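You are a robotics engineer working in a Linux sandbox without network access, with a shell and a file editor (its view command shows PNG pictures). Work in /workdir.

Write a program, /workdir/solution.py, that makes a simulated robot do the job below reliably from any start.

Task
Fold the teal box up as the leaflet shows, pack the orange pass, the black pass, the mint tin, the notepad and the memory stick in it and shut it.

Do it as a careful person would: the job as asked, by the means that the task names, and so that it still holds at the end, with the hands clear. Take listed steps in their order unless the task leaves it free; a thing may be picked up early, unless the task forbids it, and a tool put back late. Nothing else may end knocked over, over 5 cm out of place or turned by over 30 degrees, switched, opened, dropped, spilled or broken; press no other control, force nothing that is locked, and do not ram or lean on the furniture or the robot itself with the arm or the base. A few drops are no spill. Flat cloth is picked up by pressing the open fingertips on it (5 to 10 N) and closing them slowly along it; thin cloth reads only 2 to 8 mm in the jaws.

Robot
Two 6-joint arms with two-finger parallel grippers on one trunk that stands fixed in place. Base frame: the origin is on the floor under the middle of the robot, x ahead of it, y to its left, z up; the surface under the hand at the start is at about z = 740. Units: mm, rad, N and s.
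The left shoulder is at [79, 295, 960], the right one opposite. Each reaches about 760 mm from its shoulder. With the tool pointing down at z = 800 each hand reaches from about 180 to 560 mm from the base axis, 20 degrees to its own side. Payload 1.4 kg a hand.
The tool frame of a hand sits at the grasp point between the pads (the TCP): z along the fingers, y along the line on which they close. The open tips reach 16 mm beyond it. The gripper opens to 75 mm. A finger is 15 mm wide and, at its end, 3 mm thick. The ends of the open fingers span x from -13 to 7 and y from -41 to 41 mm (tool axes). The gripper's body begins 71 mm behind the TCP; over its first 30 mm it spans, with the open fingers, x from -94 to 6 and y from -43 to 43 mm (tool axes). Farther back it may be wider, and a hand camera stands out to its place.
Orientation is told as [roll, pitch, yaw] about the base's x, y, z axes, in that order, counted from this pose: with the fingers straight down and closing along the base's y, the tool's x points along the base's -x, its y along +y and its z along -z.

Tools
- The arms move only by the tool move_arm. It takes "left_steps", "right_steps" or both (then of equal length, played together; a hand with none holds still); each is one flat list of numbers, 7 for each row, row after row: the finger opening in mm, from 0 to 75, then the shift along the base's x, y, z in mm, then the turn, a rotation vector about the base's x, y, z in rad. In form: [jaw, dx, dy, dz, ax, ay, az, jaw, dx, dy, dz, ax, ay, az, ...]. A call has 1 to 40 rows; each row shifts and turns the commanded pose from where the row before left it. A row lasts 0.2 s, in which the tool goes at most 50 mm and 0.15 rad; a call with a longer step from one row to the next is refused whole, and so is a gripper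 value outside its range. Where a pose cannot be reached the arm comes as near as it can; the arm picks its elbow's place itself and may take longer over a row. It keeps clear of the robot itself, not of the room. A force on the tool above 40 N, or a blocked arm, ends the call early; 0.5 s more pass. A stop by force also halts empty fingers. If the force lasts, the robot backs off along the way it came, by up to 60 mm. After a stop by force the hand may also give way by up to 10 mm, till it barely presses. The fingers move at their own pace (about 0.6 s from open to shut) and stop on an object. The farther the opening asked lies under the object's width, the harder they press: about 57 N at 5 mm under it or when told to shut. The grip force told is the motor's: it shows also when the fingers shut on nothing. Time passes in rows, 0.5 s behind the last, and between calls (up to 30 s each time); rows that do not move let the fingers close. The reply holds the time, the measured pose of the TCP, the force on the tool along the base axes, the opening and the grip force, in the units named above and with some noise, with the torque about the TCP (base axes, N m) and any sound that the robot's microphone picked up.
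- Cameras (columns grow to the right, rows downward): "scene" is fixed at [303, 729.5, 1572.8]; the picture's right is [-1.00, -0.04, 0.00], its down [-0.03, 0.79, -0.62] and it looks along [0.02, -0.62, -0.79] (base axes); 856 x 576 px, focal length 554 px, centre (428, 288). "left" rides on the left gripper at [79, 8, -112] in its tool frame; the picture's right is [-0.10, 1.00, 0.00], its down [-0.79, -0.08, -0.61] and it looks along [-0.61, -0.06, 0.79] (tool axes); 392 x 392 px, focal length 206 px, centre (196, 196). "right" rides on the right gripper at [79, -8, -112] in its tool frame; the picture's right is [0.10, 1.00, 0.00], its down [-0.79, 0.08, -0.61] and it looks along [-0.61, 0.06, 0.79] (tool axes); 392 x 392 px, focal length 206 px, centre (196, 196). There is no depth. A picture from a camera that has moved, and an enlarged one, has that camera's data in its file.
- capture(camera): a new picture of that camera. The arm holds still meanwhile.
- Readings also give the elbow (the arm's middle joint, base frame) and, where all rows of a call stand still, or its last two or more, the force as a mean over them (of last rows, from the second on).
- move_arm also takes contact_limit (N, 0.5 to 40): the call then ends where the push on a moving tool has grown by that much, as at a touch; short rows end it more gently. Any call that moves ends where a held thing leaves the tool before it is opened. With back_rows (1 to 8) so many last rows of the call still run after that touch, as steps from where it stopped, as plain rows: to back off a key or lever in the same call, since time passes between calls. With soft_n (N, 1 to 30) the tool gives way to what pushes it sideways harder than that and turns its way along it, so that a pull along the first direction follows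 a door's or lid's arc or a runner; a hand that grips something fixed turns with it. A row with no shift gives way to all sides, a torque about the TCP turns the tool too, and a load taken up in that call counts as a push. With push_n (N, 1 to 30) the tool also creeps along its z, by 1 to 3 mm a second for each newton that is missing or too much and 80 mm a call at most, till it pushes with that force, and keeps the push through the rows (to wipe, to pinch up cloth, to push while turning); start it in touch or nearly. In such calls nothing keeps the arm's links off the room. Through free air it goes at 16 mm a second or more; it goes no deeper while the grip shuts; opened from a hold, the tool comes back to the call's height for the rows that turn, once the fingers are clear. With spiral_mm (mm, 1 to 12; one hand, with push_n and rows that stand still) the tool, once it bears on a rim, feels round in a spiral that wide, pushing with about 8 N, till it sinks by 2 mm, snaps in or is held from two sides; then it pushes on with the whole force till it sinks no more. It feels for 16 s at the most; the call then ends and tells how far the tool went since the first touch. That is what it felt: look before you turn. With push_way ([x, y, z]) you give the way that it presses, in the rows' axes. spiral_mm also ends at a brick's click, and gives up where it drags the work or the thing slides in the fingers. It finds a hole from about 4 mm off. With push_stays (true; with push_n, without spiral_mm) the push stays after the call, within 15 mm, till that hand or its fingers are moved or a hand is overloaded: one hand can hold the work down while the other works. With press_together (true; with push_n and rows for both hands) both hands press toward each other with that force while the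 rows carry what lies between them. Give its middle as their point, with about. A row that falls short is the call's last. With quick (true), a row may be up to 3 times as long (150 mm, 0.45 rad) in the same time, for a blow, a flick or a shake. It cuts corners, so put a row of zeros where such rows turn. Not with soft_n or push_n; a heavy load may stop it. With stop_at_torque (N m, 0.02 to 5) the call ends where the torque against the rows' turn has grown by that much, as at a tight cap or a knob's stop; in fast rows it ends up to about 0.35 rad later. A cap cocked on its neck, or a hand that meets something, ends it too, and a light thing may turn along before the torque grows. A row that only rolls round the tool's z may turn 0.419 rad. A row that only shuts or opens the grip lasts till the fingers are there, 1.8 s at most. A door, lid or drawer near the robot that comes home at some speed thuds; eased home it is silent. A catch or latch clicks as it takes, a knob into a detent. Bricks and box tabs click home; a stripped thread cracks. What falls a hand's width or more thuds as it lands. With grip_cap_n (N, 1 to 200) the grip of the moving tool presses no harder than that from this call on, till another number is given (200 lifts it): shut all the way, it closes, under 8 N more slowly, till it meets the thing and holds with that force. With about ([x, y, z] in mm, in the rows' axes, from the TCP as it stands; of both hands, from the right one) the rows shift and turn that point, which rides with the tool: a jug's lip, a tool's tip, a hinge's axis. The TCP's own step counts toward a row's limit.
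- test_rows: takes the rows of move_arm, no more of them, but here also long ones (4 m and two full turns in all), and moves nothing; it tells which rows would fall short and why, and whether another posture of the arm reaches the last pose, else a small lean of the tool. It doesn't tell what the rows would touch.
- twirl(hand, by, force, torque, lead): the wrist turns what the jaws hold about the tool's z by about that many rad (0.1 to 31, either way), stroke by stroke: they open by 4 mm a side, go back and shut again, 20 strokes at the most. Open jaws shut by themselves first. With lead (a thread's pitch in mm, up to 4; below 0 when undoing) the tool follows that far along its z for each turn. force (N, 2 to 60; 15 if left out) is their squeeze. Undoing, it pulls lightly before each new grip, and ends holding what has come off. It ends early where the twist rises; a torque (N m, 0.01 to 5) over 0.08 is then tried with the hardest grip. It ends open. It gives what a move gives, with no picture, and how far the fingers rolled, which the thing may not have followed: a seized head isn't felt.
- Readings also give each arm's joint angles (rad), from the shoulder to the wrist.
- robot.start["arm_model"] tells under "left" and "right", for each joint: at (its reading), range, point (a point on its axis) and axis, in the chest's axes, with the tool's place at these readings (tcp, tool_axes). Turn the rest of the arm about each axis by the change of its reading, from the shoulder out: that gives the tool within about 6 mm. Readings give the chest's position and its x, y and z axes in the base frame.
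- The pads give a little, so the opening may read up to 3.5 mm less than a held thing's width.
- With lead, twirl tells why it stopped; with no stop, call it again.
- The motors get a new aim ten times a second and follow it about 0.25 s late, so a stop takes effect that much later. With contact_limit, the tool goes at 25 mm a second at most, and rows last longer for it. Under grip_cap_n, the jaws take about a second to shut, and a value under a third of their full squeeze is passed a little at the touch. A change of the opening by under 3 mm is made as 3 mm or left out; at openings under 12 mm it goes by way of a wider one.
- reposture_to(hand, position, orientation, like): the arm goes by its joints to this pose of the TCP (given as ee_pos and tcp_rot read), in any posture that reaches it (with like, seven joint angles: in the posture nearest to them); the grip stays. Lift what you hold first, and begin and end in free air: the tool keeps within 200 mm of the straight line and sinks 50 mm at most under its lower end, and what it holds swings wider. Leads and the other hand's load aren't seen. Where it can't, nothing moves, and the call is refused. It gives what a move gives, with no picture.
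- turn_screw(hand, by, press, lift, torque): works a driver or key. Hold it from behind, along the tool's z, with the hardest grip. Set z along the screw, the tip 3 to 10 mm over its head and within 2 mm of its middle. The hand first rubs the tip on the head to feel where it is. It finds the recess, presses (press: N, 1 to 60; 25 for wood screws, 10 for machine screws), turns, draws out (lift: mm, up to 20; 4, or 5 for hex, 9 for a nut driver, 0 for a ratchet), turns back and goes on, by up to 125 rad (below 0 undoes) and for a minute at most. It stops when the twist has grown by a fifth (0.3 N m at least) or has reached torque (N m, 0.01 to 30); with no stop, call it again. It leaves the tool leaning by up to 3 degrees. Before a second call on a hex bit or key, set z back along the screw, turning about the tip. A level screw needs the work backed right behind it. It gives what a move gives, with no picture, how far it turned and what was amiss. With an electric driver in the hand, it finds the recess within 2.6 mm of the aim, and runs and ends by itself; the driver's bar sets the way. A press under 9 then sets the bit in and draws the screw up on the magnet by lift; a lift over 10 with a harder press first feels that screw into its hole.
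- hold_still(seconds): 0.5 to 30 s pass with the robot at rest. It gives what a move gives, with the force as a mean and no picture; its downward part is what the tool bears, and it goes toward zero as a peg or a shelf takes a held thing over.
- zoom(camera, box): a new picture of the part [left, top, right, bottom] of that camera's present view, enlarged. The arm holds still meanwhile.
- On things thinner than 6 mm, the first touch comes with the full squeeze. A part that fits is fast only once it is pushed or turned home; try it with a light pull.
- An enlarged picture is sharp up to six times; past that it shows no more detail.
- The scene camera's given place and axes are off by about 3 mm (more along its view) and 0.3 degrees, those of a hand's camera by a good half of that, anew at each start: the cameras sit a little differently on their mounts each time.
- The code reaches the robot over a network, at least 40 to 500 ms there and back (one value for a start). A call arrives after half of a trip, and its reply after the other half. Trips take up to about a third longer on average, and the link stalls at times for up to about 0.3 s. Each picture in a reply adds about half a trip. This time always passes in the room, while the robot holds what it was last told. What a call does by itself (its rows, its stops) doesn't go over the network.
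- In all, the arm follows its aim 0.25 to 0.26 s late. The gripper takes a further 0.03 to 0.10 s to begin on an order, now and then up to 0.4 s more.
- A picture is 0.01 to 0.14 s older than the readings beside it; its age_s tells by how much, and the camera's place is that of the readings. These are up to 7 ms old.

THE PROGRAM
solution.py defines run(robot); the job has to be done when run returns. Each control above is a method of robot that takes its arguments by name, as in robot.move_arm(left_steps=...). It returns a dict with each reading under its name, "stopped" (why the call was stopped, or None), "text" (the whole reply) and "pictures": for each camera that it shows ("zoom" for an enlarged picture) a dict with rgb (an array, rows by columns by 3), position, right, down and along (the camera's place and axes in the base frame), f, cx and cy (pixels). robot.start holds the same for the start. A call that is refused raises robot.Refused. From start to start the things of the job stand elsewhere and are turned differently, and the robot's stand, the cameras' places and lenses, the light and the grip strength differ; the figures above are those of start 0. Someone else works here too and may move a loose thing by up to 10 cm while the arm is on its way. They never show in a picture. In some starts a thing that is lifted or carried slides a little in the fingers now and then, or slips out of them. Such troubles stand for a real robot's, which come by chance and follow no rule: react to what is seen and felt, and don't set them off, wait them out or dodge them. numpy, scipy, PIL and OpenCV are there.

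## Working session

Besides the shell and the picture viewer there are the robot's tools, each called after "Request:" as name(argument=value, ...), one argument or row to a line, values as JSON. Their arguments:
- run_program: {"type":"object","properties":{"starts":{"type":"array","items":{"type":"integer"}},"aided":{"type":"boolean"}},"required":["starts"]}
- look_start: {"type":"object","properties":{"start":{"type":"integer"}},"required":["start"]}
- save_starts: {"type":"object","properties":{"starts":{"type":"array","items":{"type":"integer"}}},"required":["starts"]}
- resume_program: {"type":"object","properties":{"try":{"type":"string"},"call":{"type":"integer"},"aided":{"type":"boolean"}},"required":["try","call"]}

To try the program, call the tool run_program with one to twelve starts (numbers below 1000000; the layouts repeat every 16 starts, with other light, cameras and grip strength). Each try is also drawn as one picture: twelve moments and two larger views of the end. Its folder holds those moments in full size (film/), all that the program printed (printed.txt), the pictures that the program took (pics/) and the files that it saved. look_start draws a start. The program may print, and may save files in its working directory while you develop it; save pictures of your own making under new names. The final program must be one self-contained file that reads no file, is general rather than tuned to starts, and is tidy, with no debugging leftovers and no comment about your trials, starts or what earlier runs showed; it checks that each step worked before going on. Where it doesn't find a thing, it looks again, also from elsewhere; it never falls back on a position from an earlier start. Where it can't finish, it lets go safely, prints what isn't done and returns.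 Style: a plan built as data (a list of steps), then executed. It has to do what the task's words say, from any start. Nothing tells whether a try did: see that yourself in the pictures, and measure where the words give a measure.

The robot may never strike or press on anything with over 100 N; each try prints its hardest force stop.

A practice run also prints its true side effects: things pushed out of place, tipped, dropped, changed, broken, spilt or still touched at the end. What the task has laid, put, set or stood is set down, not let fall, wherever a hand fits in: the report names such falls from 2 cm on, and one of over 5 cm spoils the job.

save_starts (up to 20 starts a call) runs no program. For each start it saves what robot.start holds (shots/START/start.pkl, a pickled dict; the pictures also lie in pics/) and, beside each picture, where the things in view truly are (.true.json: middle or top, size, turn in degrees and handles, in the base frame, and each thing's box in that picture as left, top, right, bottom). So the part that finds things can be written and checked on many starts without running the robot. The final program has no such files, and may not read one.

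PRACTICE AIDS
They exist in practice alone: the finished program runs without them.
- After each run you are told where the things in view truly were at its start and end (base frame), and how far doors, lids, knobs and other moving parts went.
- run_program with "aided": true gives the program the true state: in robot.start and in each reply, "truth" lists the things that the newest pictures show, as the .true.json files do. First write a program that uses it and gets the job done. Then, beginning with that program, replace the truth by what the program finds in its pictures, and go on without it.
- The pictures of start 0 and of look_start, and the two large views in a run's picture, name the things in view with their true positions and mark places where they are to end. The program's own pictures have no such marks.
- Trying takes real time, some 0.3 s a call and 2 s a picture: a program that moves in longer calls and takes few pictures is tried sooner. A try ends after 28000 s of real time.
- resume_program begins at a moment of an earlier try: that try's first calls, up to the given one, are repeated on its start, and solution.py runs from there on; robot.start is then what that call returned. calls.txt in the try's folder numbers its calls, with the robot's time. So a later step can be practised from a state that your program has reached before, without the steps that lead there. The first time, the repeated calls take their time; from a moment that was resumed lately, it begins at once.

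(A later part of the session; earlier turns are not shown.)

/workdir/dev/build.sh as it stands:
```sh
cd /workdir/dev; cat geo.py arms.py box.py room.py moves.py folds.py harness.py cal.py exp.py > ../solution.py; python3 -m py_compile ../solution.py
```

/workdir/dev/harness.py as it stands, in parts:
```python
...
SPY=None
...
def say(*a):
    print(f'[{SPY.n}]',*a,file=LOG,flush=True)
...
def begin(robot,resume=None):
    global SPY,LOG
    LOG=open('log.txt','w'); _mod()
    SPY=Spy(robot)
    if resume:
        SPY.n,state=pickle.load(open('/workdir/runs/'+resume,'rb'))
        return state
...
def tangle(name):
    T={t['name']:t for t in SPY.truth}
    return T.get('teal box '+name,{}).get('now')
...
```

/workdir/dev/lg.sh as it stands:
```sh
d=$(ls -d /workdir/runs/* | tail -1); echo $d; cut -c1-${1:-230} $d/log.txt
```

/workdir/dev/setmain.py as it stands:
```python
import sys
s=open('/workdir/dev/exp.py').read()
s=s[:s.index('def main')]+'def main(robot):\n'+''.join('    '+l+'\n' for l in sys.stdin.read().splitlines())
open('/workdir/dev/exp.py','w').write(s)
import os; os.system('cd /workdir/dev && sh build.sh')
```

Request:
resume_program(
  try="runs/054_start0",
  call=357,
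  aided=true,
)

```text
start 0: the program ran to its end; ended at 1017 s after 11 calls; force stops 0; side effects: welcome is still touched; welcome inner is still touched; picture: runs/055_start0/film.png
truly, at the start (base frame, mm): teal box middle [365.0, -128.0, 741.0], turned -2.0 degrees; orange pass middle [271.0, -389.0, 748.0], turned -129.0 degrees; teal box inside top [365.0, -126.0, 743.0], turned -2.0 degrees; black pass middle [449.0, -418.0, 748.0], turned 164.0 degrees; mint tin middle [298.0, 353.0, 749.0], turned -4.0 degrees; notepad middle [403.0, 476.0, 749.0], turned -64.0 degrees; memory stick middle [384.0, 349.0, 749.0], turned 103.0 degrees; teal box lid flap middle [379.0, 212.0, 741.0], turned to 0.0 degrees (shut 90.0, open 0.0); teal box lid middle [374.0, 104.0, 741.0], turned to 0.0 degrees (shut 90.0, open 0.0); teal box right lid wing middle [497.0, 102.0, 741.0], turned to 0.0 degrees (shut 90.0, open 0.0); teal box left lid wing middle [252.0, 112.0, 741.0], turned to 0.0 degrees (shut 90.0, open 0.0); teal box left side middle [232.0, -122.0, 741.0], turned to 0.0 degrees (shut 90.0, open 0.0); teal box left back ear middle [237.0, -5.0, 741.0], turned to 0.0 degrees (shut 90.0, open 0.0); teal box back wall middle [370.0, -9.0, 741.0], turned to -0.0 degrees (shut 90.0, open 0.0); teal box left front ear middle [227.0, -239.0, 741.0], turned to -0.0 degrees (shut 90.0, open 0.0); teal box right back ear middle [502.0, -16.0, 741.0], turned to 0.0 degrees (shut 90.0, open 0.0)
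truly, at the end (base frame, mm): teal box middle [383.0, -96.0, 741.0], turned 1.0 degrees; orange pass middle [271.0, -389.0, 748.0], turned -129.0 degrees; teal box inside top [383.0, -94.0, 743.0], turned 1.0 degrees; black pass middle [449.0, -418.0, 748.0], turned 164.0 degrees; mint tin middle [298.0, 353.0, 749.0], turned -4.0 degrees; notepad middle [403.0, 476.0, 749.0], turned -64.0 degrees; memory stick middle [384.0, 349.0, 749.0], turned 103.0 degrees; teal box front wall middle [384.0, -187.0, 768.0], turned to 89.8 degrees (shut 90.0, open 0.0); teal box inner wall middle [384.0, -180.0, 771.0], turned to 108.8 degrees (shut 90.0, open 0.0); teal box wall top middle [384.0, -184.0, 796.0], turned to 68.6 degrees (shut 90.0, open 0.0); teal box back wall middle [382.0, 23.0, 741.0], turned to 0.0 degrees (shut 90.0, open 0.0); teal box left front ear middle [307.0, -185.0, 769.0], turned to 89.6 degrees (shut 90.0, open 0.0); teal box right back ear middle [460.0, -6.0, 769.0], turned to 89.1 degrees (shut 90.0, open 0.0); teal box left back ear middle [305.0, -9.0, 769.0], turned to 90.6 degrees (shut 90.0, open 0.0); teal box right side middle [490.0, -94.0, 768.0], turned to 88.7 degrees (shut 90.0, open 0.0); teal box left side middle [276.0, -97.0, 768.0], turned to 88.8 degrees (shut 90.0, open 0.0)
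truly, parts that move: teal box lid flap turns from 90 (shut) to 0 (open) degrees: 0 at the start, 0 to 0 on the way, 0 at the end; teal box lid turns from 90 (shut) to 0 (open) degrees: 0 at the start, 0 to 0 on the way, 0 at the end; teal box right lid wing turns from 90 (shut) to 0 (open) degrees: 0 at the start, 0 to 0 on the way, 0 at the end; teal box left lid wing turns from 90 (shut) to 0 (open) degrees: 0 at the start, 0 to 0 on the way, 0 at the end; teal box left side turns from 90 (shut) to 0 (open) degrees: 0 at the start, 0 to 88.8 on the way, 88.8 at the end; teal box left back ear turns from 90 (shut) to 0 (open) degrees: 0 at the start, 0 to 90.8 on the way, 90.6 at the end; teal box back wall turns from 90 (shut) to 0 (open) degrees: -0 at the start, -0 to 1.4 on the way, 0 at the end; teal box left front ear turns from 90 (shut) to 0 (open) degrees: -0 at the start, -0 to 94.5 on the way, 89.6 at the end
```

```bash
sh /workdir/dev/lg.sh 160
```

```text
/workdir/runs/055_start0
[358] 20 8.6 36.1 [365.1, -189.5, 774.9] [-0.6, -0.8, 4.9] None [90.0, 69.1, 111.0] []
[359] 14 8.6 35.6 [365.1, -189.5, 774.9] [0.0, -0.1, 5.5] None [90.0, 69.1, 111.0] []
[360] 10 8.6 35.5 [365.1, -189.5, 774.9] [-0.9, 0.8, 6.1] None [90.0, 69.1, 111.0] []
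[361] down 8.6 36.0 [365.0, -189.1, 774.8] [-2.4, 0.2, 10.3] None [90.0, 69.1, 111.0] []
[362] down 8.6 35.3 [365.0, -189.2, 774.8] [-2.8, -2.6, 15.4] None [90.0, 69.1, 111.0] []
[363] down 8.6 35.3 [365.1, -189.3, 774.8] [-4.6, -1.6, 20.1] None [90.0, 69.1, 111.0] []
[364] down 8.6 35.9 [365.1, -189.4, 774.8] [-3.1, -1.6, 24.6] None [90.0, 69.2, 110.9] []
[365] rock 8.6 35.9 [365.3, -189.3, 771.9] [-4.0, -1.6, 24.7] None [90.0, 69.8, 110.3] []
[366] open 11.2 11.9 [367.7, -187.4, 759.8] [-0.3, -0.8, 18.2] None [89.8, 68.6, 108.8] []
[367] open 13.0 0.0 [367.8, -188.5, 759.5] [-1.2, -1.4, 18.7] None [89.8, 68.6, 108.8] []
[368] open 15.5 0.1 [367.6, -189.1, 759.9] [-0.2, -1.8, 17.5] None [89.8, 68.6, 108.8] []
```

```bash
cd /workdir/dev; python setmain.py <<E
begin(robot); SPY.n=357
def mv(what,rows,**k):
    r=SPY.move_arm(right_steps=[float(x) for row in rows for x in row],**k)
    say(what,r['right_grip_width'],r['right_grip_force'],r['right_ee_pos'],r['right_contact_force'],r['stopped'],[tangle(n) for n in ('front wall','wall top','inner wall')],[l for l in r['text'].split('\n') if 'heard' in l])
mv('open',[(12,0,0,6,0,0,0)]+[(12,0,0,0,0,0,0)]*2,grip_cap_n=17)
mv('shut',[(6.5,0,0,0,0,0,0)]*6,grip_cap_n=17)
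mv('rock',[(6.5,0,0,0,0,a,0) for a in (.07,.07,-.07,-.07,-.07,-.07,.07,.07,0)])
for k in range(4):
    mv('down',[(6.5,0,0,-3,0,0,0)]*3)
mv('rock',[(6.5,0,0,0,0,a,0) for a in (.07,.07,-.07,-.07,-.07,-.07,.07,.07,0)])
for w in (13,25):
    mv('open',[(w,0,0,0,0,0,0)]*3)
E
```

```text
(no output)
```

Request:
resume_program(
  try="runs/054_start0",
  call=357,
  aided=true,
)

```text
start 0: the program ran to its end; ended at 1017 s after 10 calls; force stops 0; side effects: welcome is still touched; welcome inner is still touched; picture: runs/056_start0/film.png
truly, at the start (base frame, mm): teal box middle [365.0, -128.0, 741.0], turned -2.0 degrees; orange pass middle [271.0, -389.0, 748.0], turned -129.0 degrees; teal box inside top [365.0, -126.0, 743.0], turned -2.0 degrees; black pass middle [449.0, -418.0, 748.0], turned 164.0 degrees; mint tin middle [298.0, 353.0, 749.0], turned -4.0 degrees; notepad middle [403.0, 476.0, 749.0], turned -64.0 degrees; memory stick middle [384.0, 349.0, 749.0], turned 103.0 degrees; teal box lid flap middle [379.0, 212.0, 741.0], turned to 0.0 degrees (shut 90.0, open 0.0); teal box lid middle [374.0, 104.0, 741.0], turned to 0.0 degrees (shut 90.0, open 0.0); teal box right lid wing middle [497.0, 102.0, 741.0], turned to 0.0 degrees (shut 90.0, open 0.0); teal box left lid wing middle [252.0, 112.0, 741.0], turned to 0.0 degrees (shut 90.0, open 0.0); teal box left side middle [232.0, -122.0, 741.0], turned to 0.0 degrees (shut 90.0, open 0.0); teal box left back ear middle [237.0, -5.0, 741.0], turned to 0.0 degrees (shut 90.0, open 0.0); teal box back wall middle [370.0, -9.0, 741.0], turned to -0.0 degrees (shut 90.0, open 0.0); teal box left front ear middle [227.0, -239.0, 741.0], turned to -0.0 degrees (shut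 90.0, open 0.0); teal box right back ear middle [502.0, -16.0, 741.0], turned to 0.0 degrees (shut 90.0, open 0.0)
truly, at the end (base frame, mm): teal box middle [383.0, -96.0, 741.0], turned 1.0 degrees; orange pass middle [271.0, -389.0, 748.0], turned -129.0 degrees; teal box inside top [383.0, -94.0, 743.0], turned 1.0 degrees; black pass middle [449.0, -418.0, 748.0], turned 164.0 degrees; mint tin middle [298.0, 353.0, 749.0], turned -4.0 degrees; notepad middle [403.0, 476.0, 749.0], turned -64.0 degrees; memory stick middle [384.0, 349.0, 749.0], turned 103.0 degrees; teal box front wall middle [384.0, -188.0, 768.0], turned to 89.5 degrees (shut 90.0, open 0.0); teal box inner wall middle [384.0, -178.0, 771.0], turned to 106.7 degrees (shut 90.0, open 0.0); teal box wall top middle [384.0, -185.0, 796.0], turned to 66.9 degrees (shut 90.0, open 0.0); teal box back wall middle [382.0, 23.0, 741.0], turned to 0.0 degrees (shut 90.0, open 0.0); teal box left front ear middle [307.0, -185.0, 769.0], turned to 89.6 degrees (shut 90.0, open 0.0); teal box right back ear middle [460.0, -6.0, 769.0], turned to 89.1 degrees (shut 90.0, open 0.0); teal box left back ear middle [305.0, -9.0, 769.0], turned to 90.6 degrees (shut 90.0, open 0.0); teal box right side middle [490.0, -95.0, 768.0], turned to 88.7 degrees (shut 90.0, open 0.0); teal box left side middle [276.0, -97.0, 768.0], turned to 88.8 degrees (shut 90.0, open 0.0)
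truly, parts that move: teal box lid flap turns from 90 (shut) to 0 (open) degrees: 0 at the start, 0 to 0 on the way, 0 at the end; teal box lid turns from 90 (shut) to 0 (open) degrees: 0 at the start, 0 to 0 on the way, 0 at the end; teal box right lid wing turns from 90 (shut) to 0 (open) degrees: 0 at the start, 0 to 0 on the way, 0 at the end; teal box left lid wing turns from 90 (shut) to 0 (open) degrees: 0 at the start, 0 to 0 on the way, 0 at the end; teal box left side turns from 90 (shut) to 0 (open) degrees: 0 at the start, 0 to 88.8 on the way, 88.8 at the end; teal box left back ear turns from 90 (shut) to 0 (open) degrees: 0 at the start, 0 to 90.6 on the way, 90.6 at the end; teal box back wall turns from 90 (shut) to 0 (open) degrees: -0 at the start, -0 to -0 on the way, 0 at the end; teal box left front ear turns from 90 (shut) to 0 (open) degrees: -0 at the start, -0 to 89.6 on the way, 89.6 at the end
```

```bash
sh /workdir/dev/lg.sh 160
```

```text
/workdir/runs/056_start0
[358] open 11.9 2.3 [364.9, -188.5, 774.9] [0.6, 1.2, 2.2] None [89.7, 68.7, 107.1] []
[359] shut 9.0 15.9 [364.6, -189.3, 775.0] [0.2, 0.3, 1.1] None [90.0, 69.7, 110.3] []
[360] rock 9.0 15.8 [364.5, -190.0, 774.6] [-3.0, -0.5, 2.4] None [90.0, 69.7, 110.3] []
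[361] down 9.0 14.6 [365.1, -189.8, 774.6] [-3.2, -0.6, 5.2] None [90.0, 69.7, 110.3] []
[362] down 9.0 15.3 [365.0, -189.7, 774.6] [-4.2, 0.0, 11.4] None [90.0, 69.7, 110.3] []
[363] down 9.0 15.5 [365.0, -189.9, 774.5] [-4.8, -1.3, 16.1] None [90.0, 69.8, 110.3] []
[364] down 9.0 16.0 [365.3, -189.7, 772.4] [-2.4, -0.9, 19.6] None [90.0, 70.4, 109.7] []
[365] rock 9.0 15.5 [364.9, -189.6, 765.9] [-3.3, 0.2, 17.5] None [89.9, 71.4, 108.7] []
[366] open 14.4 15.1 [367.1, -187.0, 759.8] [-1.5, -0.2, 13.3] None [89.7, 67.0, 106.8] []
[367] open 25.2 0.0 [367.1, -190.5, 760.3] [-0.7, -1.8, 13.9] None [89.5, 66.9, 106.7] []
```

```bash
cd /workdir/dev; wc -l *.py; cat geo.py arms.py
```

```text
  290 arms.py
   71 box.py
   49 cal.py
   14 calls.py
   32 exp.py
   19 exp_main.py
  379 folds.py
  197 geo.py
   90 harness.py
    9 load.py
   16 mot0.py
  162 moves.py
   13 pics.py
   13 plan_test.py
   93 room.py
    5 setmain.py
   24 t.py
   29 t2.py
   11 t3.py
   17 tools.py
 1533 total
import copy
import itertools
import re
from typing import NamedTuple

import numpy as np
import cv2
from scipy.optimize import least_squares
from scipy.spatial.transform import Rotation

HANDS = ("left", "right")
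TABLE = 740.0
CARD = 3.0
DOWN = np.diag([-1.0, 1.0, -1.0])
TIP = np.array([0, 0, 16.0])
UP = np.array([0, 0, 1.0])
FREE = np.zeros(3)


# ---------------------------------------------------------------- geometry

def vec(*a):
    return np.array(a, float)


def unit(a):
    return np.asarray(a, float) / max(np.linalg.norm(a), 1e-9)


def rot(v):
    return cv2.Rodrigues(np.asarray(v, float).reshape(3, 1))[0]


def rotvec(r):
    return Rotation.from_matrix(r).as_rotvec()


def pose(p=(0, 0, 0), r=None):
    t = np.eye(4)
    t[:3, 3] = p
    if r is not None:
        t[:3, :3] = r
    return t


def inv(t):
    return pose(-t[:3, :3].T @ t[:3, 3], t[:3, :3].T)


def put(t, p):
    return np.asarray(p, float) @ t[:3, :3].T + t[:3, 3]


def turn(point, axis, angle):
    r = rot(np.asarray(axis, float) * angle)
    return pose(point - r @ np.asarray(point, float), r)


def flat_pose(x, y, yaw):
    return pose((x, y, TABLE), rot((0, 0, yaw)))


def yaw_of(t):
    return np.arctan2(t[1, 0], t[0, 0])


def wrap(a):
    return (a + np.pi) % (2 * np.pi) - np.pi


def gap(a, b):
    """The shift and the turn that lead from pose a to pose b."""
    return np.r_[b[:3, 3] - a[:3, 3], rotvec(b[:3, :3] @ a[:3, :3].T)]


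def moved(t, d):
    return pose(t[:3, 3] + d[:3], rot(d[3:]) @ t[:3, :3])


def reading(reply, hand):
    r = Rotation.from_euler("xyz", reply[hand + "_tcp_rot"]).as_matrix()
    return pose(reply[hand + "_ee_pos"], r @ DOWN)


class Chain:
    """The six joints of one arm."""

    USED = [0, 1, 3, 4, 5, 6]

    def __init__(self, model):
        self.at = np.array(model["at"])[self.USED]
        self.range = np.array(model["range"])[self.USED]
        self.points = np.array(model["point"])[self.USED] + (0, 0, 960)
        self.axes = np.array([unit(model["axis"][j]) for j in self.USED])
        u, _, vt = np.linalg.svd(np.array(model["tool_axes"]).T)
        self.tool = pose(np.array(model["tcp"]) + (0, 0, 960), u @ vt)

    def forward(self, q):
        """The tool's pose, and each joint's point and axis."""
        t, points, axes = np.eye(4), [], []
        for p, a, d in zip(self.points, self.axes, q - self.at):
            points.append(put(t, p))
            axes.append(t[:3, :3] @ a)
            t = t @ turn(p, a, d)
        return t @ self.tool, np.array(points), np.array(axes)

    def solve(self, goal, q):
        """The joint angles for a pose, found from q on, and the miss in mm."""
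        q = np.array(q, float)
        for _ in range(40):
            t, points, axes = self.forward(q)
            miss = gap(t, goal) * (1, 1, 1, 200, 200, 200)
            if np.linalg.norm(miss) < 0.05:
                break
            jac = np.c_[np.cross(axes, t[:3, 3] - points), 200 * axes].T
            step = np.linalg.solve(jac.T @ jac + 25 * np.eye(6), jac.T @ miss)
            q = np.clip(q + step / max(1, np.abs(step).max() / 0.4), *self.range.T)
        return q, np.linalg.norm(miss)


# ---------------------------------------------------------------- pictures

class View:
    """A picture with the pose and the lens of its camera."""

    def __init__(self, picture):
        self.rgb = np.asarray(picture["rgb"])[..., :3].astype(np.float32)
        u, _, vt = np.linalg.svd(np.c_[picture["right"], picture["down"], picture["along"]])
        self.pose = pose(picture["position"], u @ vt)
        self.f = picture["f"]
        self.centre = vec(picture["cx"], picture["cy"]) - 0.5
        r, g, b = np.moveaxis(self.rgb, 2, 0)
        self.tint = (g + b) / 2 - r
        r, g, b = np.moveaxis(cv2.GaussianBlur(self.rgb, (0, 0), 0.8), 2, 0)
        self.teal = (np.minimum(g, b) - r > 0.2 * g + 3) & (b > 0.72 * g) & (b < 1.45 * g)

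    def project(self, points, camera=None):
        p = put(inv(self.pose if camera is None else camera), points)
        return self.centre + self.f * p[..., :2] / np.maximum(p[..., 2:], 1.0)

    def inside(self, px, margin=1):
        h, w = self.tint.shape
        return (px > margin).all(-1) & (px[..., 0] < w - 1 - margin) & (px[..., 1] < h - 1 - margin)


def sample(image, px):
    px = np.clip(px, -10, 3000).astype(np.float32)
    shape = px.shape[:-1]
    px = px.reshape(-1, shape[-1] if len(shape) > 1 else 1, 2)
    out = cv2.remap(image.astype(np.float32), px[..., 0], px[..., 1], cv2.INTER_LINEAR)
    return out.reshape(shape + image.shape[2:])


HALF_OUTLINE = [(0, -202), (41.5, -202), (42.5, -205.2), (74.5, -205.2), (75.5, -202), (100.3, -202), (103.5, -145),
                (109.5, -145), (109.5, -147.7), (147.3, -147.7), (157.1, -127.5), (157.1, -88.6), (159.1, -88.6),
                (159.1, 88.6), (157.1, 88.6), (157.1, 127.5), (147.3, 147.7), (109.5, 147.7), (102.3, 151), (112, 153.5),
                (121.5, 159.5), (129, 168.5), (138, 184), (146.2, 199), (146.2, 292.7), (102.3, 309.7),
                (102.3, 317.7), (97.3, 317.7), (85.2, 361.5), (0, 361.5)]
OUTLINE = np.array(HALF_OUTLINE[1:-1] + [(-u, v) for u, v in HALF_OUTLINE[-2:0:-1]])


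def outline_marks(spacing=5.0):
    """Points on the flat blank's longer straight edges, with their outward normals."""
    points, normals = [], []
    for a, b in zip(OUTLINE, np.roll(OUTLINE, -1, 0)):
        length = np.linalg.norm(b - a)
        if length > 20:
            t = (b - a) / length
            for s in np.arange(4, length - 3, spacing):
                points.append([*(a + s * t), CARD])
                normals.append([t[1], -t[0], 0])
    return np.array(points), np.array(normals)


def teal_edges(view, camera, points, normals, reach):
    """Where the teal ends along each normal: indices, pixels and the normals in the picture."""
    px = view.project(points, camera)
    along = view.project(points + np.cross(normals, (0, 0, 1)), camera) - px
    n = along[:, ::-1] * (1, -1) / np.maximum(np.linalg.norm(along, axis=1, keepdims=True), 1e-9)
    n *= np.sign(((view.project(points + normals, camera) - px) * n).sum(1))[:, None]
    steps = np.arange(-reach - 4, reach + 4.01, 0.5)
    lines = px[:, None] + steps[None, :, None] * n[:, None]
    tint, teal = sample(view.tint, lines), sample(view.teal, lines) > 0.5
    light = sample(view.rgb[..., 0], lines)
    seen = view.inside(lines)
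    found, where = [], []
    for i in range(len(px)):
        ends = [k for k in np.flatnonzero(teal[i, :-1] & ~teal[i, 1:]) if 8 <= k < len(steps) - 9
                and teal[i, k - 8:k].all() and not teal[i, k + 1:k + 9].any() and seen[i, k - 8:k + 9].all()
                and light[i, k + 6:k + 9].mean() > 1.6 * light[i, k - 8:k - 4].mean() + 8]
        if ends:
            k = min(ends, key=lambda k: abs(steps[k]))
            high, low = tint[i, k - 8:k - 5].mean(), tint[i, k + 6:k + 9].mean()
            share = np.clip((tint[i, k - 5:k + 6] - low) / max(high - low, 1), 0, 1)
            found.append(i)
            where.append(px[i] + n[i] * (steps[k - 5] - 0.25 + 0.5 * share.sum()))
    return np.array(found, int), np.array(where).reshape(-1, 2), n[found]

# ---------------------------------------------------------------- arms

class Arm:
    """One arm: what it was told, what it reads, and how it truly stands for a reading."""

    MASSES = (1.2, 0.9, 0.45, 0.4, 0.6)
    STIFFNESS = vec(80, 80, 80, 15, 15, 15)
    FRICTION = np.radians([0.17, 0.42, 0.42, 0.27, 0.25, 0.28])
    push = np.zeros(3)
    aim = None
    SAG = np.radians([0, 0.07, 0.04, 0.43, 0.7, 0.05])
    PLAY_LOADED = np.radians([0, 0, 0, 0.12, 0.06, 0.06])
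    PLAY_MOVED = np.radians([-0.12, -0.02, -0.02, -0.01, -0.05, -0.04])
    # joint zeros, shift and lean of the shoulder, shift and turn of the camera, more sag in joints 2 to 4
    USUAL = np.r_[np.zeros(10), -0.017, np.zeros(10)]
    SPREAD = np.r_[0.012, 0.015, 0.015, 0.05, 0.035, 0.04, 12, 3, 2.5, 0.003, 0.006, 0.002,
                   1.2, 1.5, 2.0, 0.002, 0.002, 0.002, 0.0004, 0.001, 0.002]

    def __init__(self, hand, start):
        self.hand = hand
        self.side = 1 if hand == "left" else -1
        self.chain = Chain(start["arm_model"][hand])
        self.errors = self.USUAL.copy()
        self.q = self.chain.at
        self.way = np.zeros(6)
        self.note(start)
        self.told, self.jaw = self.read, 75.0
        self.goal = self.now()
        self.trim = np.zeros(6)

    def note(self, reply):
        q = np.array(reply[self.hand + "_joint angles"])[Chain.USED]
        self.way = np.where(np.abs(q - self.q) > 0.006, np.sign(q - self.q), self.way)
        self.q, self.read = q, reading(reply, self.hand)
        self.force = np.array(reply[self.hand + "_contact_force"])
        self.width = reply[self.hand + "_grip_width"]

    def load(self, q):
        """The torque of the arm's own weight on each joint."""
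        t, p, axes = self.chain.forward(q)
        centres = np.array([*(p[1:4] + p[2:5]) / 2, p[5], put(t, (-40, 0, -90))])
        weights = np.outer(self.MASSES, (0, 0, -0.0098))
        return np.r_[0, [axes[j] @ np.cross(centres[j - 1:] - p[j], weights[j - 1:]).sum(0) for j in range(1, 6)]]

    def effort(self, q, push):
        """The torque that each joint needs for a push of the fingertips."""
        t, p, axes = self.chain.forward(q)
        return np.cross(axes, put(t, (0, 0, 16)) - p) @ push / 1000

    def bent(self, q, load, way, errors):
        """The tool's true pose at these joint readings."""
        q = q + errors[:6] + (self.SAG + np.r_[0, errors[18:21], 0, 0]) * load
        q = q + self.PLAY_LOADED * np.tanh(load / 0.05) + self.PLAY_MOVED * way
        foot = self.chain.points[0]
        return pose(foot + errors[6:9], rot(errors[9:12])) @ pose(-foot) @ self.chain.forward(q)[0]

    def stance(self):
        """All that is needed to tell the present true pose under any errors."""
        return self.q, self.load(self.q) - self.effort(self.q, self.push), self.way, inv(self.chain.forward(self.q)[0]) @ self.read

    def now(self):
        q, load, way, rest = self.stance()
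        return self.bent(q, load, way, self.errors) @ rest

    def camera(self, stance, mount, errors):
        q, load, way, rest = stance
        return self.bent(q, load, way, errors) @ rest @ pose(errors[12:15], rot(errors[15:18])) @ mount

    def order(self, goal, push, aim):
        """The pose to command for a true pose and a push. An aim is the joint angles meant and the way they last went."""
        q, way = aim
        told = self.chain.forward(q)[0]
        for _ in range(3):
            told = moved(told, gap(self.bent(q, self.load(q) - self.effort(q, push), way, self.errors), goal))
            q, miss = self.chain.solve(told, q)
            if miss > 10:
                break
        way = np.clip(way + (q - aim[0]) / 0.002, -1, 1)
        if miss < 1:
            told = self.chain.forward(q + self.effort(q, push) / self.STIFFNESS + self.FRICTION * way)[0]
        return told, (q, way)

    def state(self):
        return self.told, self.goal, self.push, self.jaw

    def plan(self, points):
        """The states after each row of a move through these points."""
        states = [self.state()]
        self.aim = self.aim or (self.q, self.way)
        for point in points:
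            _, last, before, jaw = states[-1]
            jaw = jaw if point.jaw is None else float(np.clip(point.jaw, 0, 75))
            steps = between(last, point.pose, point.pace, 0.14, np.linalg.norm(point.push - before) / min(point.pace / 2, 4))
            for k, goal in enumerate(steps):
                push = before + (point.push - before) * (k + 1) / len(steps)
                order, self.aim = self.order(moved(goal, self.trim), push, self.aim)
                states += [(step, goal, push, jaw) for step in between(states[-1][0], order, 48, 0.148)]
        return states[1:]

    def reach(self, goal):
        """How far inside its joint ranges the arm is at a true pose; below 0 where it can't get there."""
        q = vec(self.side * -np.arctan2(goal[1, 3] - 300 * self.side, goal[0, 3] - 60), 0.4, 1.8, 0.6, 1.57, 0)
        q, miss = self.chain.solve(goal, q)
        low, high = self.chain.range.T
        return min((q - low).min(), (high - q).min(), q[2] - 0.6) if miss < 1 else -miss / 100


def between(a, b, mm, rad, least=1):
    """Evenly spaced poses after a, up to b."""
    d = gap(a, b)
    n = int(max(1, np.ceil(least), np.ceil(np.linalg.norm(d[:3]) / mm), np.ceil(np.linalg.norm(d[3:]) / rad)))
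    return [moved(a, d * (k + 1) / n) for k in range(n)]


class Point(NamedTuple):
    """A pose of a hand, its push there, its pace toward it (mm a row), the box then, the way that matters, and the jaws."""
    pose: np.ndarray
    push: np.ndarray = FREE
    pace: float = 15.0
    box: object = None
    way: np.ndarray = None
    jaw: float = None

    def shifted(self, shift, pace=None):
        return self._replace(pose=pose(shift) @ self.pose, pace=pace or self.pace)

    def clear(self, shift, pace=15.0):
        return self._replace(pose=pose(shift) @ self.pose, push=FREE, pace=pace)

    def hover(self, height=72.0):
        return self.clear(UP * max(TABLE + height - put(self.pose, TIP)[2], 10), 25.0)


class Body:
    """Moves both arms through true poses and takes pictures."""

    def __init__(self, robot):
        self.robot = robot
        self.arm = {hand: Arm(hand, robot.start) for hand in HANDS}
        self.reply = robot.start
        self.heard = ""
        self.scene = np.eye(4)

    def move(self, paths, **options):
        """Takes each hand through its list of points. Returns why it was stopped, or None."""
        plans = {hand: self.arm[hand].plan(path) for hand, path in paths.items()}
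        while any(plans.values()):
            count = min(max(map(len, plans.values())), 40)
            chunks = {hand: ([self.arm[hand].state()] + plan)[:count + 1] for hand, plan in plans.items()}
            chunks = {hand: (chunk + chunk[-1:] * count)[:count + 1] for hand, chunk in chunks.items()}
            before = {hand: [arm.state()] * (count + 1) for hand, arm in self.arm.items()}
            self.take(self.robot.move_arm(**options, **{
                hand + "_steps": [round(float(x), 5) for a, b in zip(chunk, chunk[1:]) for x in (b[3], *gap(a[0], b[0]))]
                for hand, chunk in chunks.items()}))
            stopped, text = self.reply["stopped"], self.reply["text"]
            row = re.search(r"row (\d+)", stopped or "")
            row = int(row[1]) if row else count
            for hand, chunk in (before | chunks).items():
                short = re.search(hand + r" hand out of reach.*?row (\d+)", text)
                arm = self.arm[hand]
                arm.told, arm.goal, arm.push, arm.jaw = chunk[min(int(short[1]) - 1 if short else row, row, count)]
            if stopped and "left the tool" in stopped:
                say("LEFT", row, count)
                for hand, arm in self.arm.items():
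                    wanted = arm.state()
                    self.anchor(hand)
                    plans[hand] = [(step, *wanted[1:]) for step in between(arm.told, wanted[0], 10, 0.1)] + plans.get(hand, [])[row:]
            elif stopped or "out of reach" in text:
                say("STOP", stopped, [l[:5]+l[l.find("can:")+4:] for l in text.split("\n") if "out of reach" in l])
                for arm in self.arm.values() if stopped else ():
                    arm.told, arm.goal, arm.trim, arm.push, arm.aim = arm.read, arm.now(), np.zeros(6), FREE, None
                return stopped or "out of reach"
            else:
                plans = {hand: plan[count:] for hand, plan in plans.items()}
        return None

    def take(self, reply):
        self.reply = reply
        self.heard += " ".join(line for line in reply["text"].split("\n") if "sound" in line or "heard" in line)
        for arm in self.arm.values():
            arm.note(reply)

    def go(self, hand, *path, **options):
        return self.move({hand: [p if isinstance(p, Point) else Point(p, pace=45) for p in path]}, **options)

    def anchor(self, hand):
        """Makes sure of the commanded pose, by giving it outright."""
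        arm = self.arm[hand]
        told = arm.read
        self.take(self.robot.reposture_to(hand=hand, position=told[:3, 3].tolist(), like=self.reply[hand + "_joint angles"],
                                          orientation=Rotation.from_matrix(told[:3, :3] @ DOWN).as_euler("xyz").tolist()))
        arm.told, arm.goal, arm.push, arm.aim = told, arm.now(), FREE, None

    def look(self, camera, box=None):
        """A picture with its camera's true pose."""
        reply = self.robot.capture(camera=camera) if box is None else self.robot.zoom(camera=camera, box=box)
        view = View(reply["pictures"][camera if box is None else "zoom"])
        if camera == "scene":
            view.pose = view.pose @ self.scene
        else:
            arm = self.arm[camera]
            view.stance, view.mount = arm.stance(), inv(arm.read) @ view.pose
            view.pose = arm.camera(view.stance, view.mount, arm.errors)
        return view


def tool(yaw, lean=0.0, toward=0.0):
    """The tool turned by yaw from straight down, its fingers then swung by lean toward a compass direction (degrees)."""
    yaw, lean, toward = np.radians([yaw, lean, toward])
    return rot(lean * vec(np.sin(toward), -np.cos(toward), 0)) @ rot((0, 0, yaw)) @ DOWN


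def at(point, r, tip=(0, 0, 16)):
    """The tool's pose that puts a point of the tool at a point of the room."""
    return pose(np.asarray(point, float) - r @ np.asarray(tip, float), r)


def raised(t, dz):
    return pose((0, 0, dz)) @ t


# ---------------------------------------------------------------- finding the blank, and the robot's own errors

def find_blank(view):
    """The flat blank's pose from a picture of the whole table, and the share of it that was seen."""
    cell = 5.0
    x, y = np.meshgrid(np.arange(-150, 1150, cell), np.arange(-900, 900, cell))
    px = view.project(np.dstack([x, y, np.full_like(x, TABLE + CARD)]))
    teal = sample(view.teal, px) * view.inside(px)
    best = (-np.inf, None)
    for yaw in np.radians(np.arange(0, 360, 3)):
        shape = np.zeros((171, 171), np.uint8)
        corners = OUTLINE @ rot((0, 0, yaw))[:2, :2].T / cell + 85
        cv2.fillPoly(shape, [np.round(corners * 16).astype(np.int32)], 1, shift=4)
        pattern = 2.5 * shape - 1.5 * cv2.dilate(shape, np.ones((9, 9), np.uint8))
        _, score, _, (i, j) = cv2.minMaxLoc(cv2.matchTemplate(teal.astype(np.float32), pattern.astype(np.float32), cv2.TM_CCORR))
        best = max(best, (score / shape.sum(), (x[0, i + 85], y[j + 85, 0], yaw)), key=lambda b: b[0])
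    place = np.array(best[1])
    marks, normals = outline_marks()
    for reach in (8, 4, 3):
        frame = flat_pose(*place)
        i, px, n = teal_edges(view, view.pose, put(frame, marks), normals @ frame[:3, :3].T, reach)
        if len(i) > 20:
            place = least_squares(lambda p: ((view.project(put(flat_pose(*p), marks[i])) - px) * n).sum(1),
                                  place, loss="cauchy", x_scale=(1, 1, 0.005)).x
    return flat_pose(*place), best[0]


def match_outline(view, frame):
    """The blank's edges in a picture whose camera may be some degrees off: marks, pixels and normals."""
    marks, normals = outline_marks()
    points, ways = put(frame, marks), normals @ frame[:3, :3].T
    inner, outer = view.project(points - 7 * ways), view.project(points + 7 * ways)
    shifts = np.stack(np.meshgrid(*[np.arange(-36, 37, 3)] * 2), -1).reshape(-1, 1, 2)
    best = (-1, None)
    for roll in np.radians(np.arange(-6, 7, 2)):
        r = rot((0, 0, roll))[:2, :2]
        a, b = [(p - view.centre) @ r.T + view.centre + shifts for p in (inner, outer)]
        hits = (sample(view.teal, a) * (1 - sample(view.teal, b)) * view.inside(a) * view.inside(b)).sum(1)
        k = hits.argmax()
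        best = max(best, (hits[k], vec(shifts[k, 0, 1] / view.f, -shifts[k, 0, 0] / view.f, -roll)), key=lambda b: b[0])
    spread = vec(10, 10, 10, 0.06, 0.06, 0.06)
    x = np.r_[0, 0, 0, best[1]]
    camera = lambda x: view.pose @ pose(x[:3], rot(x[3:]))
    for reach, noise in ((12, 3), (8, 1.5), (4, 0.6), (3, 0.4)):
        i, px, n = teal_edges(view, camera(x), points, ways, reach)
        if len(i) < 40:
            return None
        off = lambda x: ((view.project(points[i], camera(x)) - px) * n).sum(1)
        x = least_squares(lambda x: np.r_[off(x) / noise, x / spread], x, loss="cauchy", x_scale=spread).x
    good = np.abs(off(x)) < 1.2
    return (marks[i][good], px[good], n[good]) if good.mean() > 0.8 else None


def fit_arm(arm, shots, frame):
    """Sets the arm's errors to those that best explain its camera's pictures. Returns each picture's misfit (px)."""
    def offsets(x):
        errors = Arm.USUAL + x[:-1] * Arm.SPREAD
        return [((view.project(put(frame, marks[::2]), arm.camera(view.stance, view.mount, errors)) - px[::2]) * n[::2]).sum(1)
                + 0.4 * x[-1] - 0.4 for view, (marks, px, n) in shots]

    def misfit(x):
        return np.r_[np.concatenate([off / np.sqrt(1.5 ** 2 + np.mean(off ** 2)) for off in offsets(x)]), x]

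    x = least_squares(lambda x: np.r_[np.concatenate(offsets(x)) / 10, x], np.zeros(len(Arm.USUAL) + 1), max_nfev=6).x
    x = least_squares(misfit, x, max_nfev=20).x
    arm.errors = Arm.USUAL + x[:-1] * Arm.SPREAD
    arm.goal = moved(arm.now(), gap(arm.read, arm.told))
    return np.array([np.sqrt(np.mean(off ** 2)) for off in offsets(x)])
```

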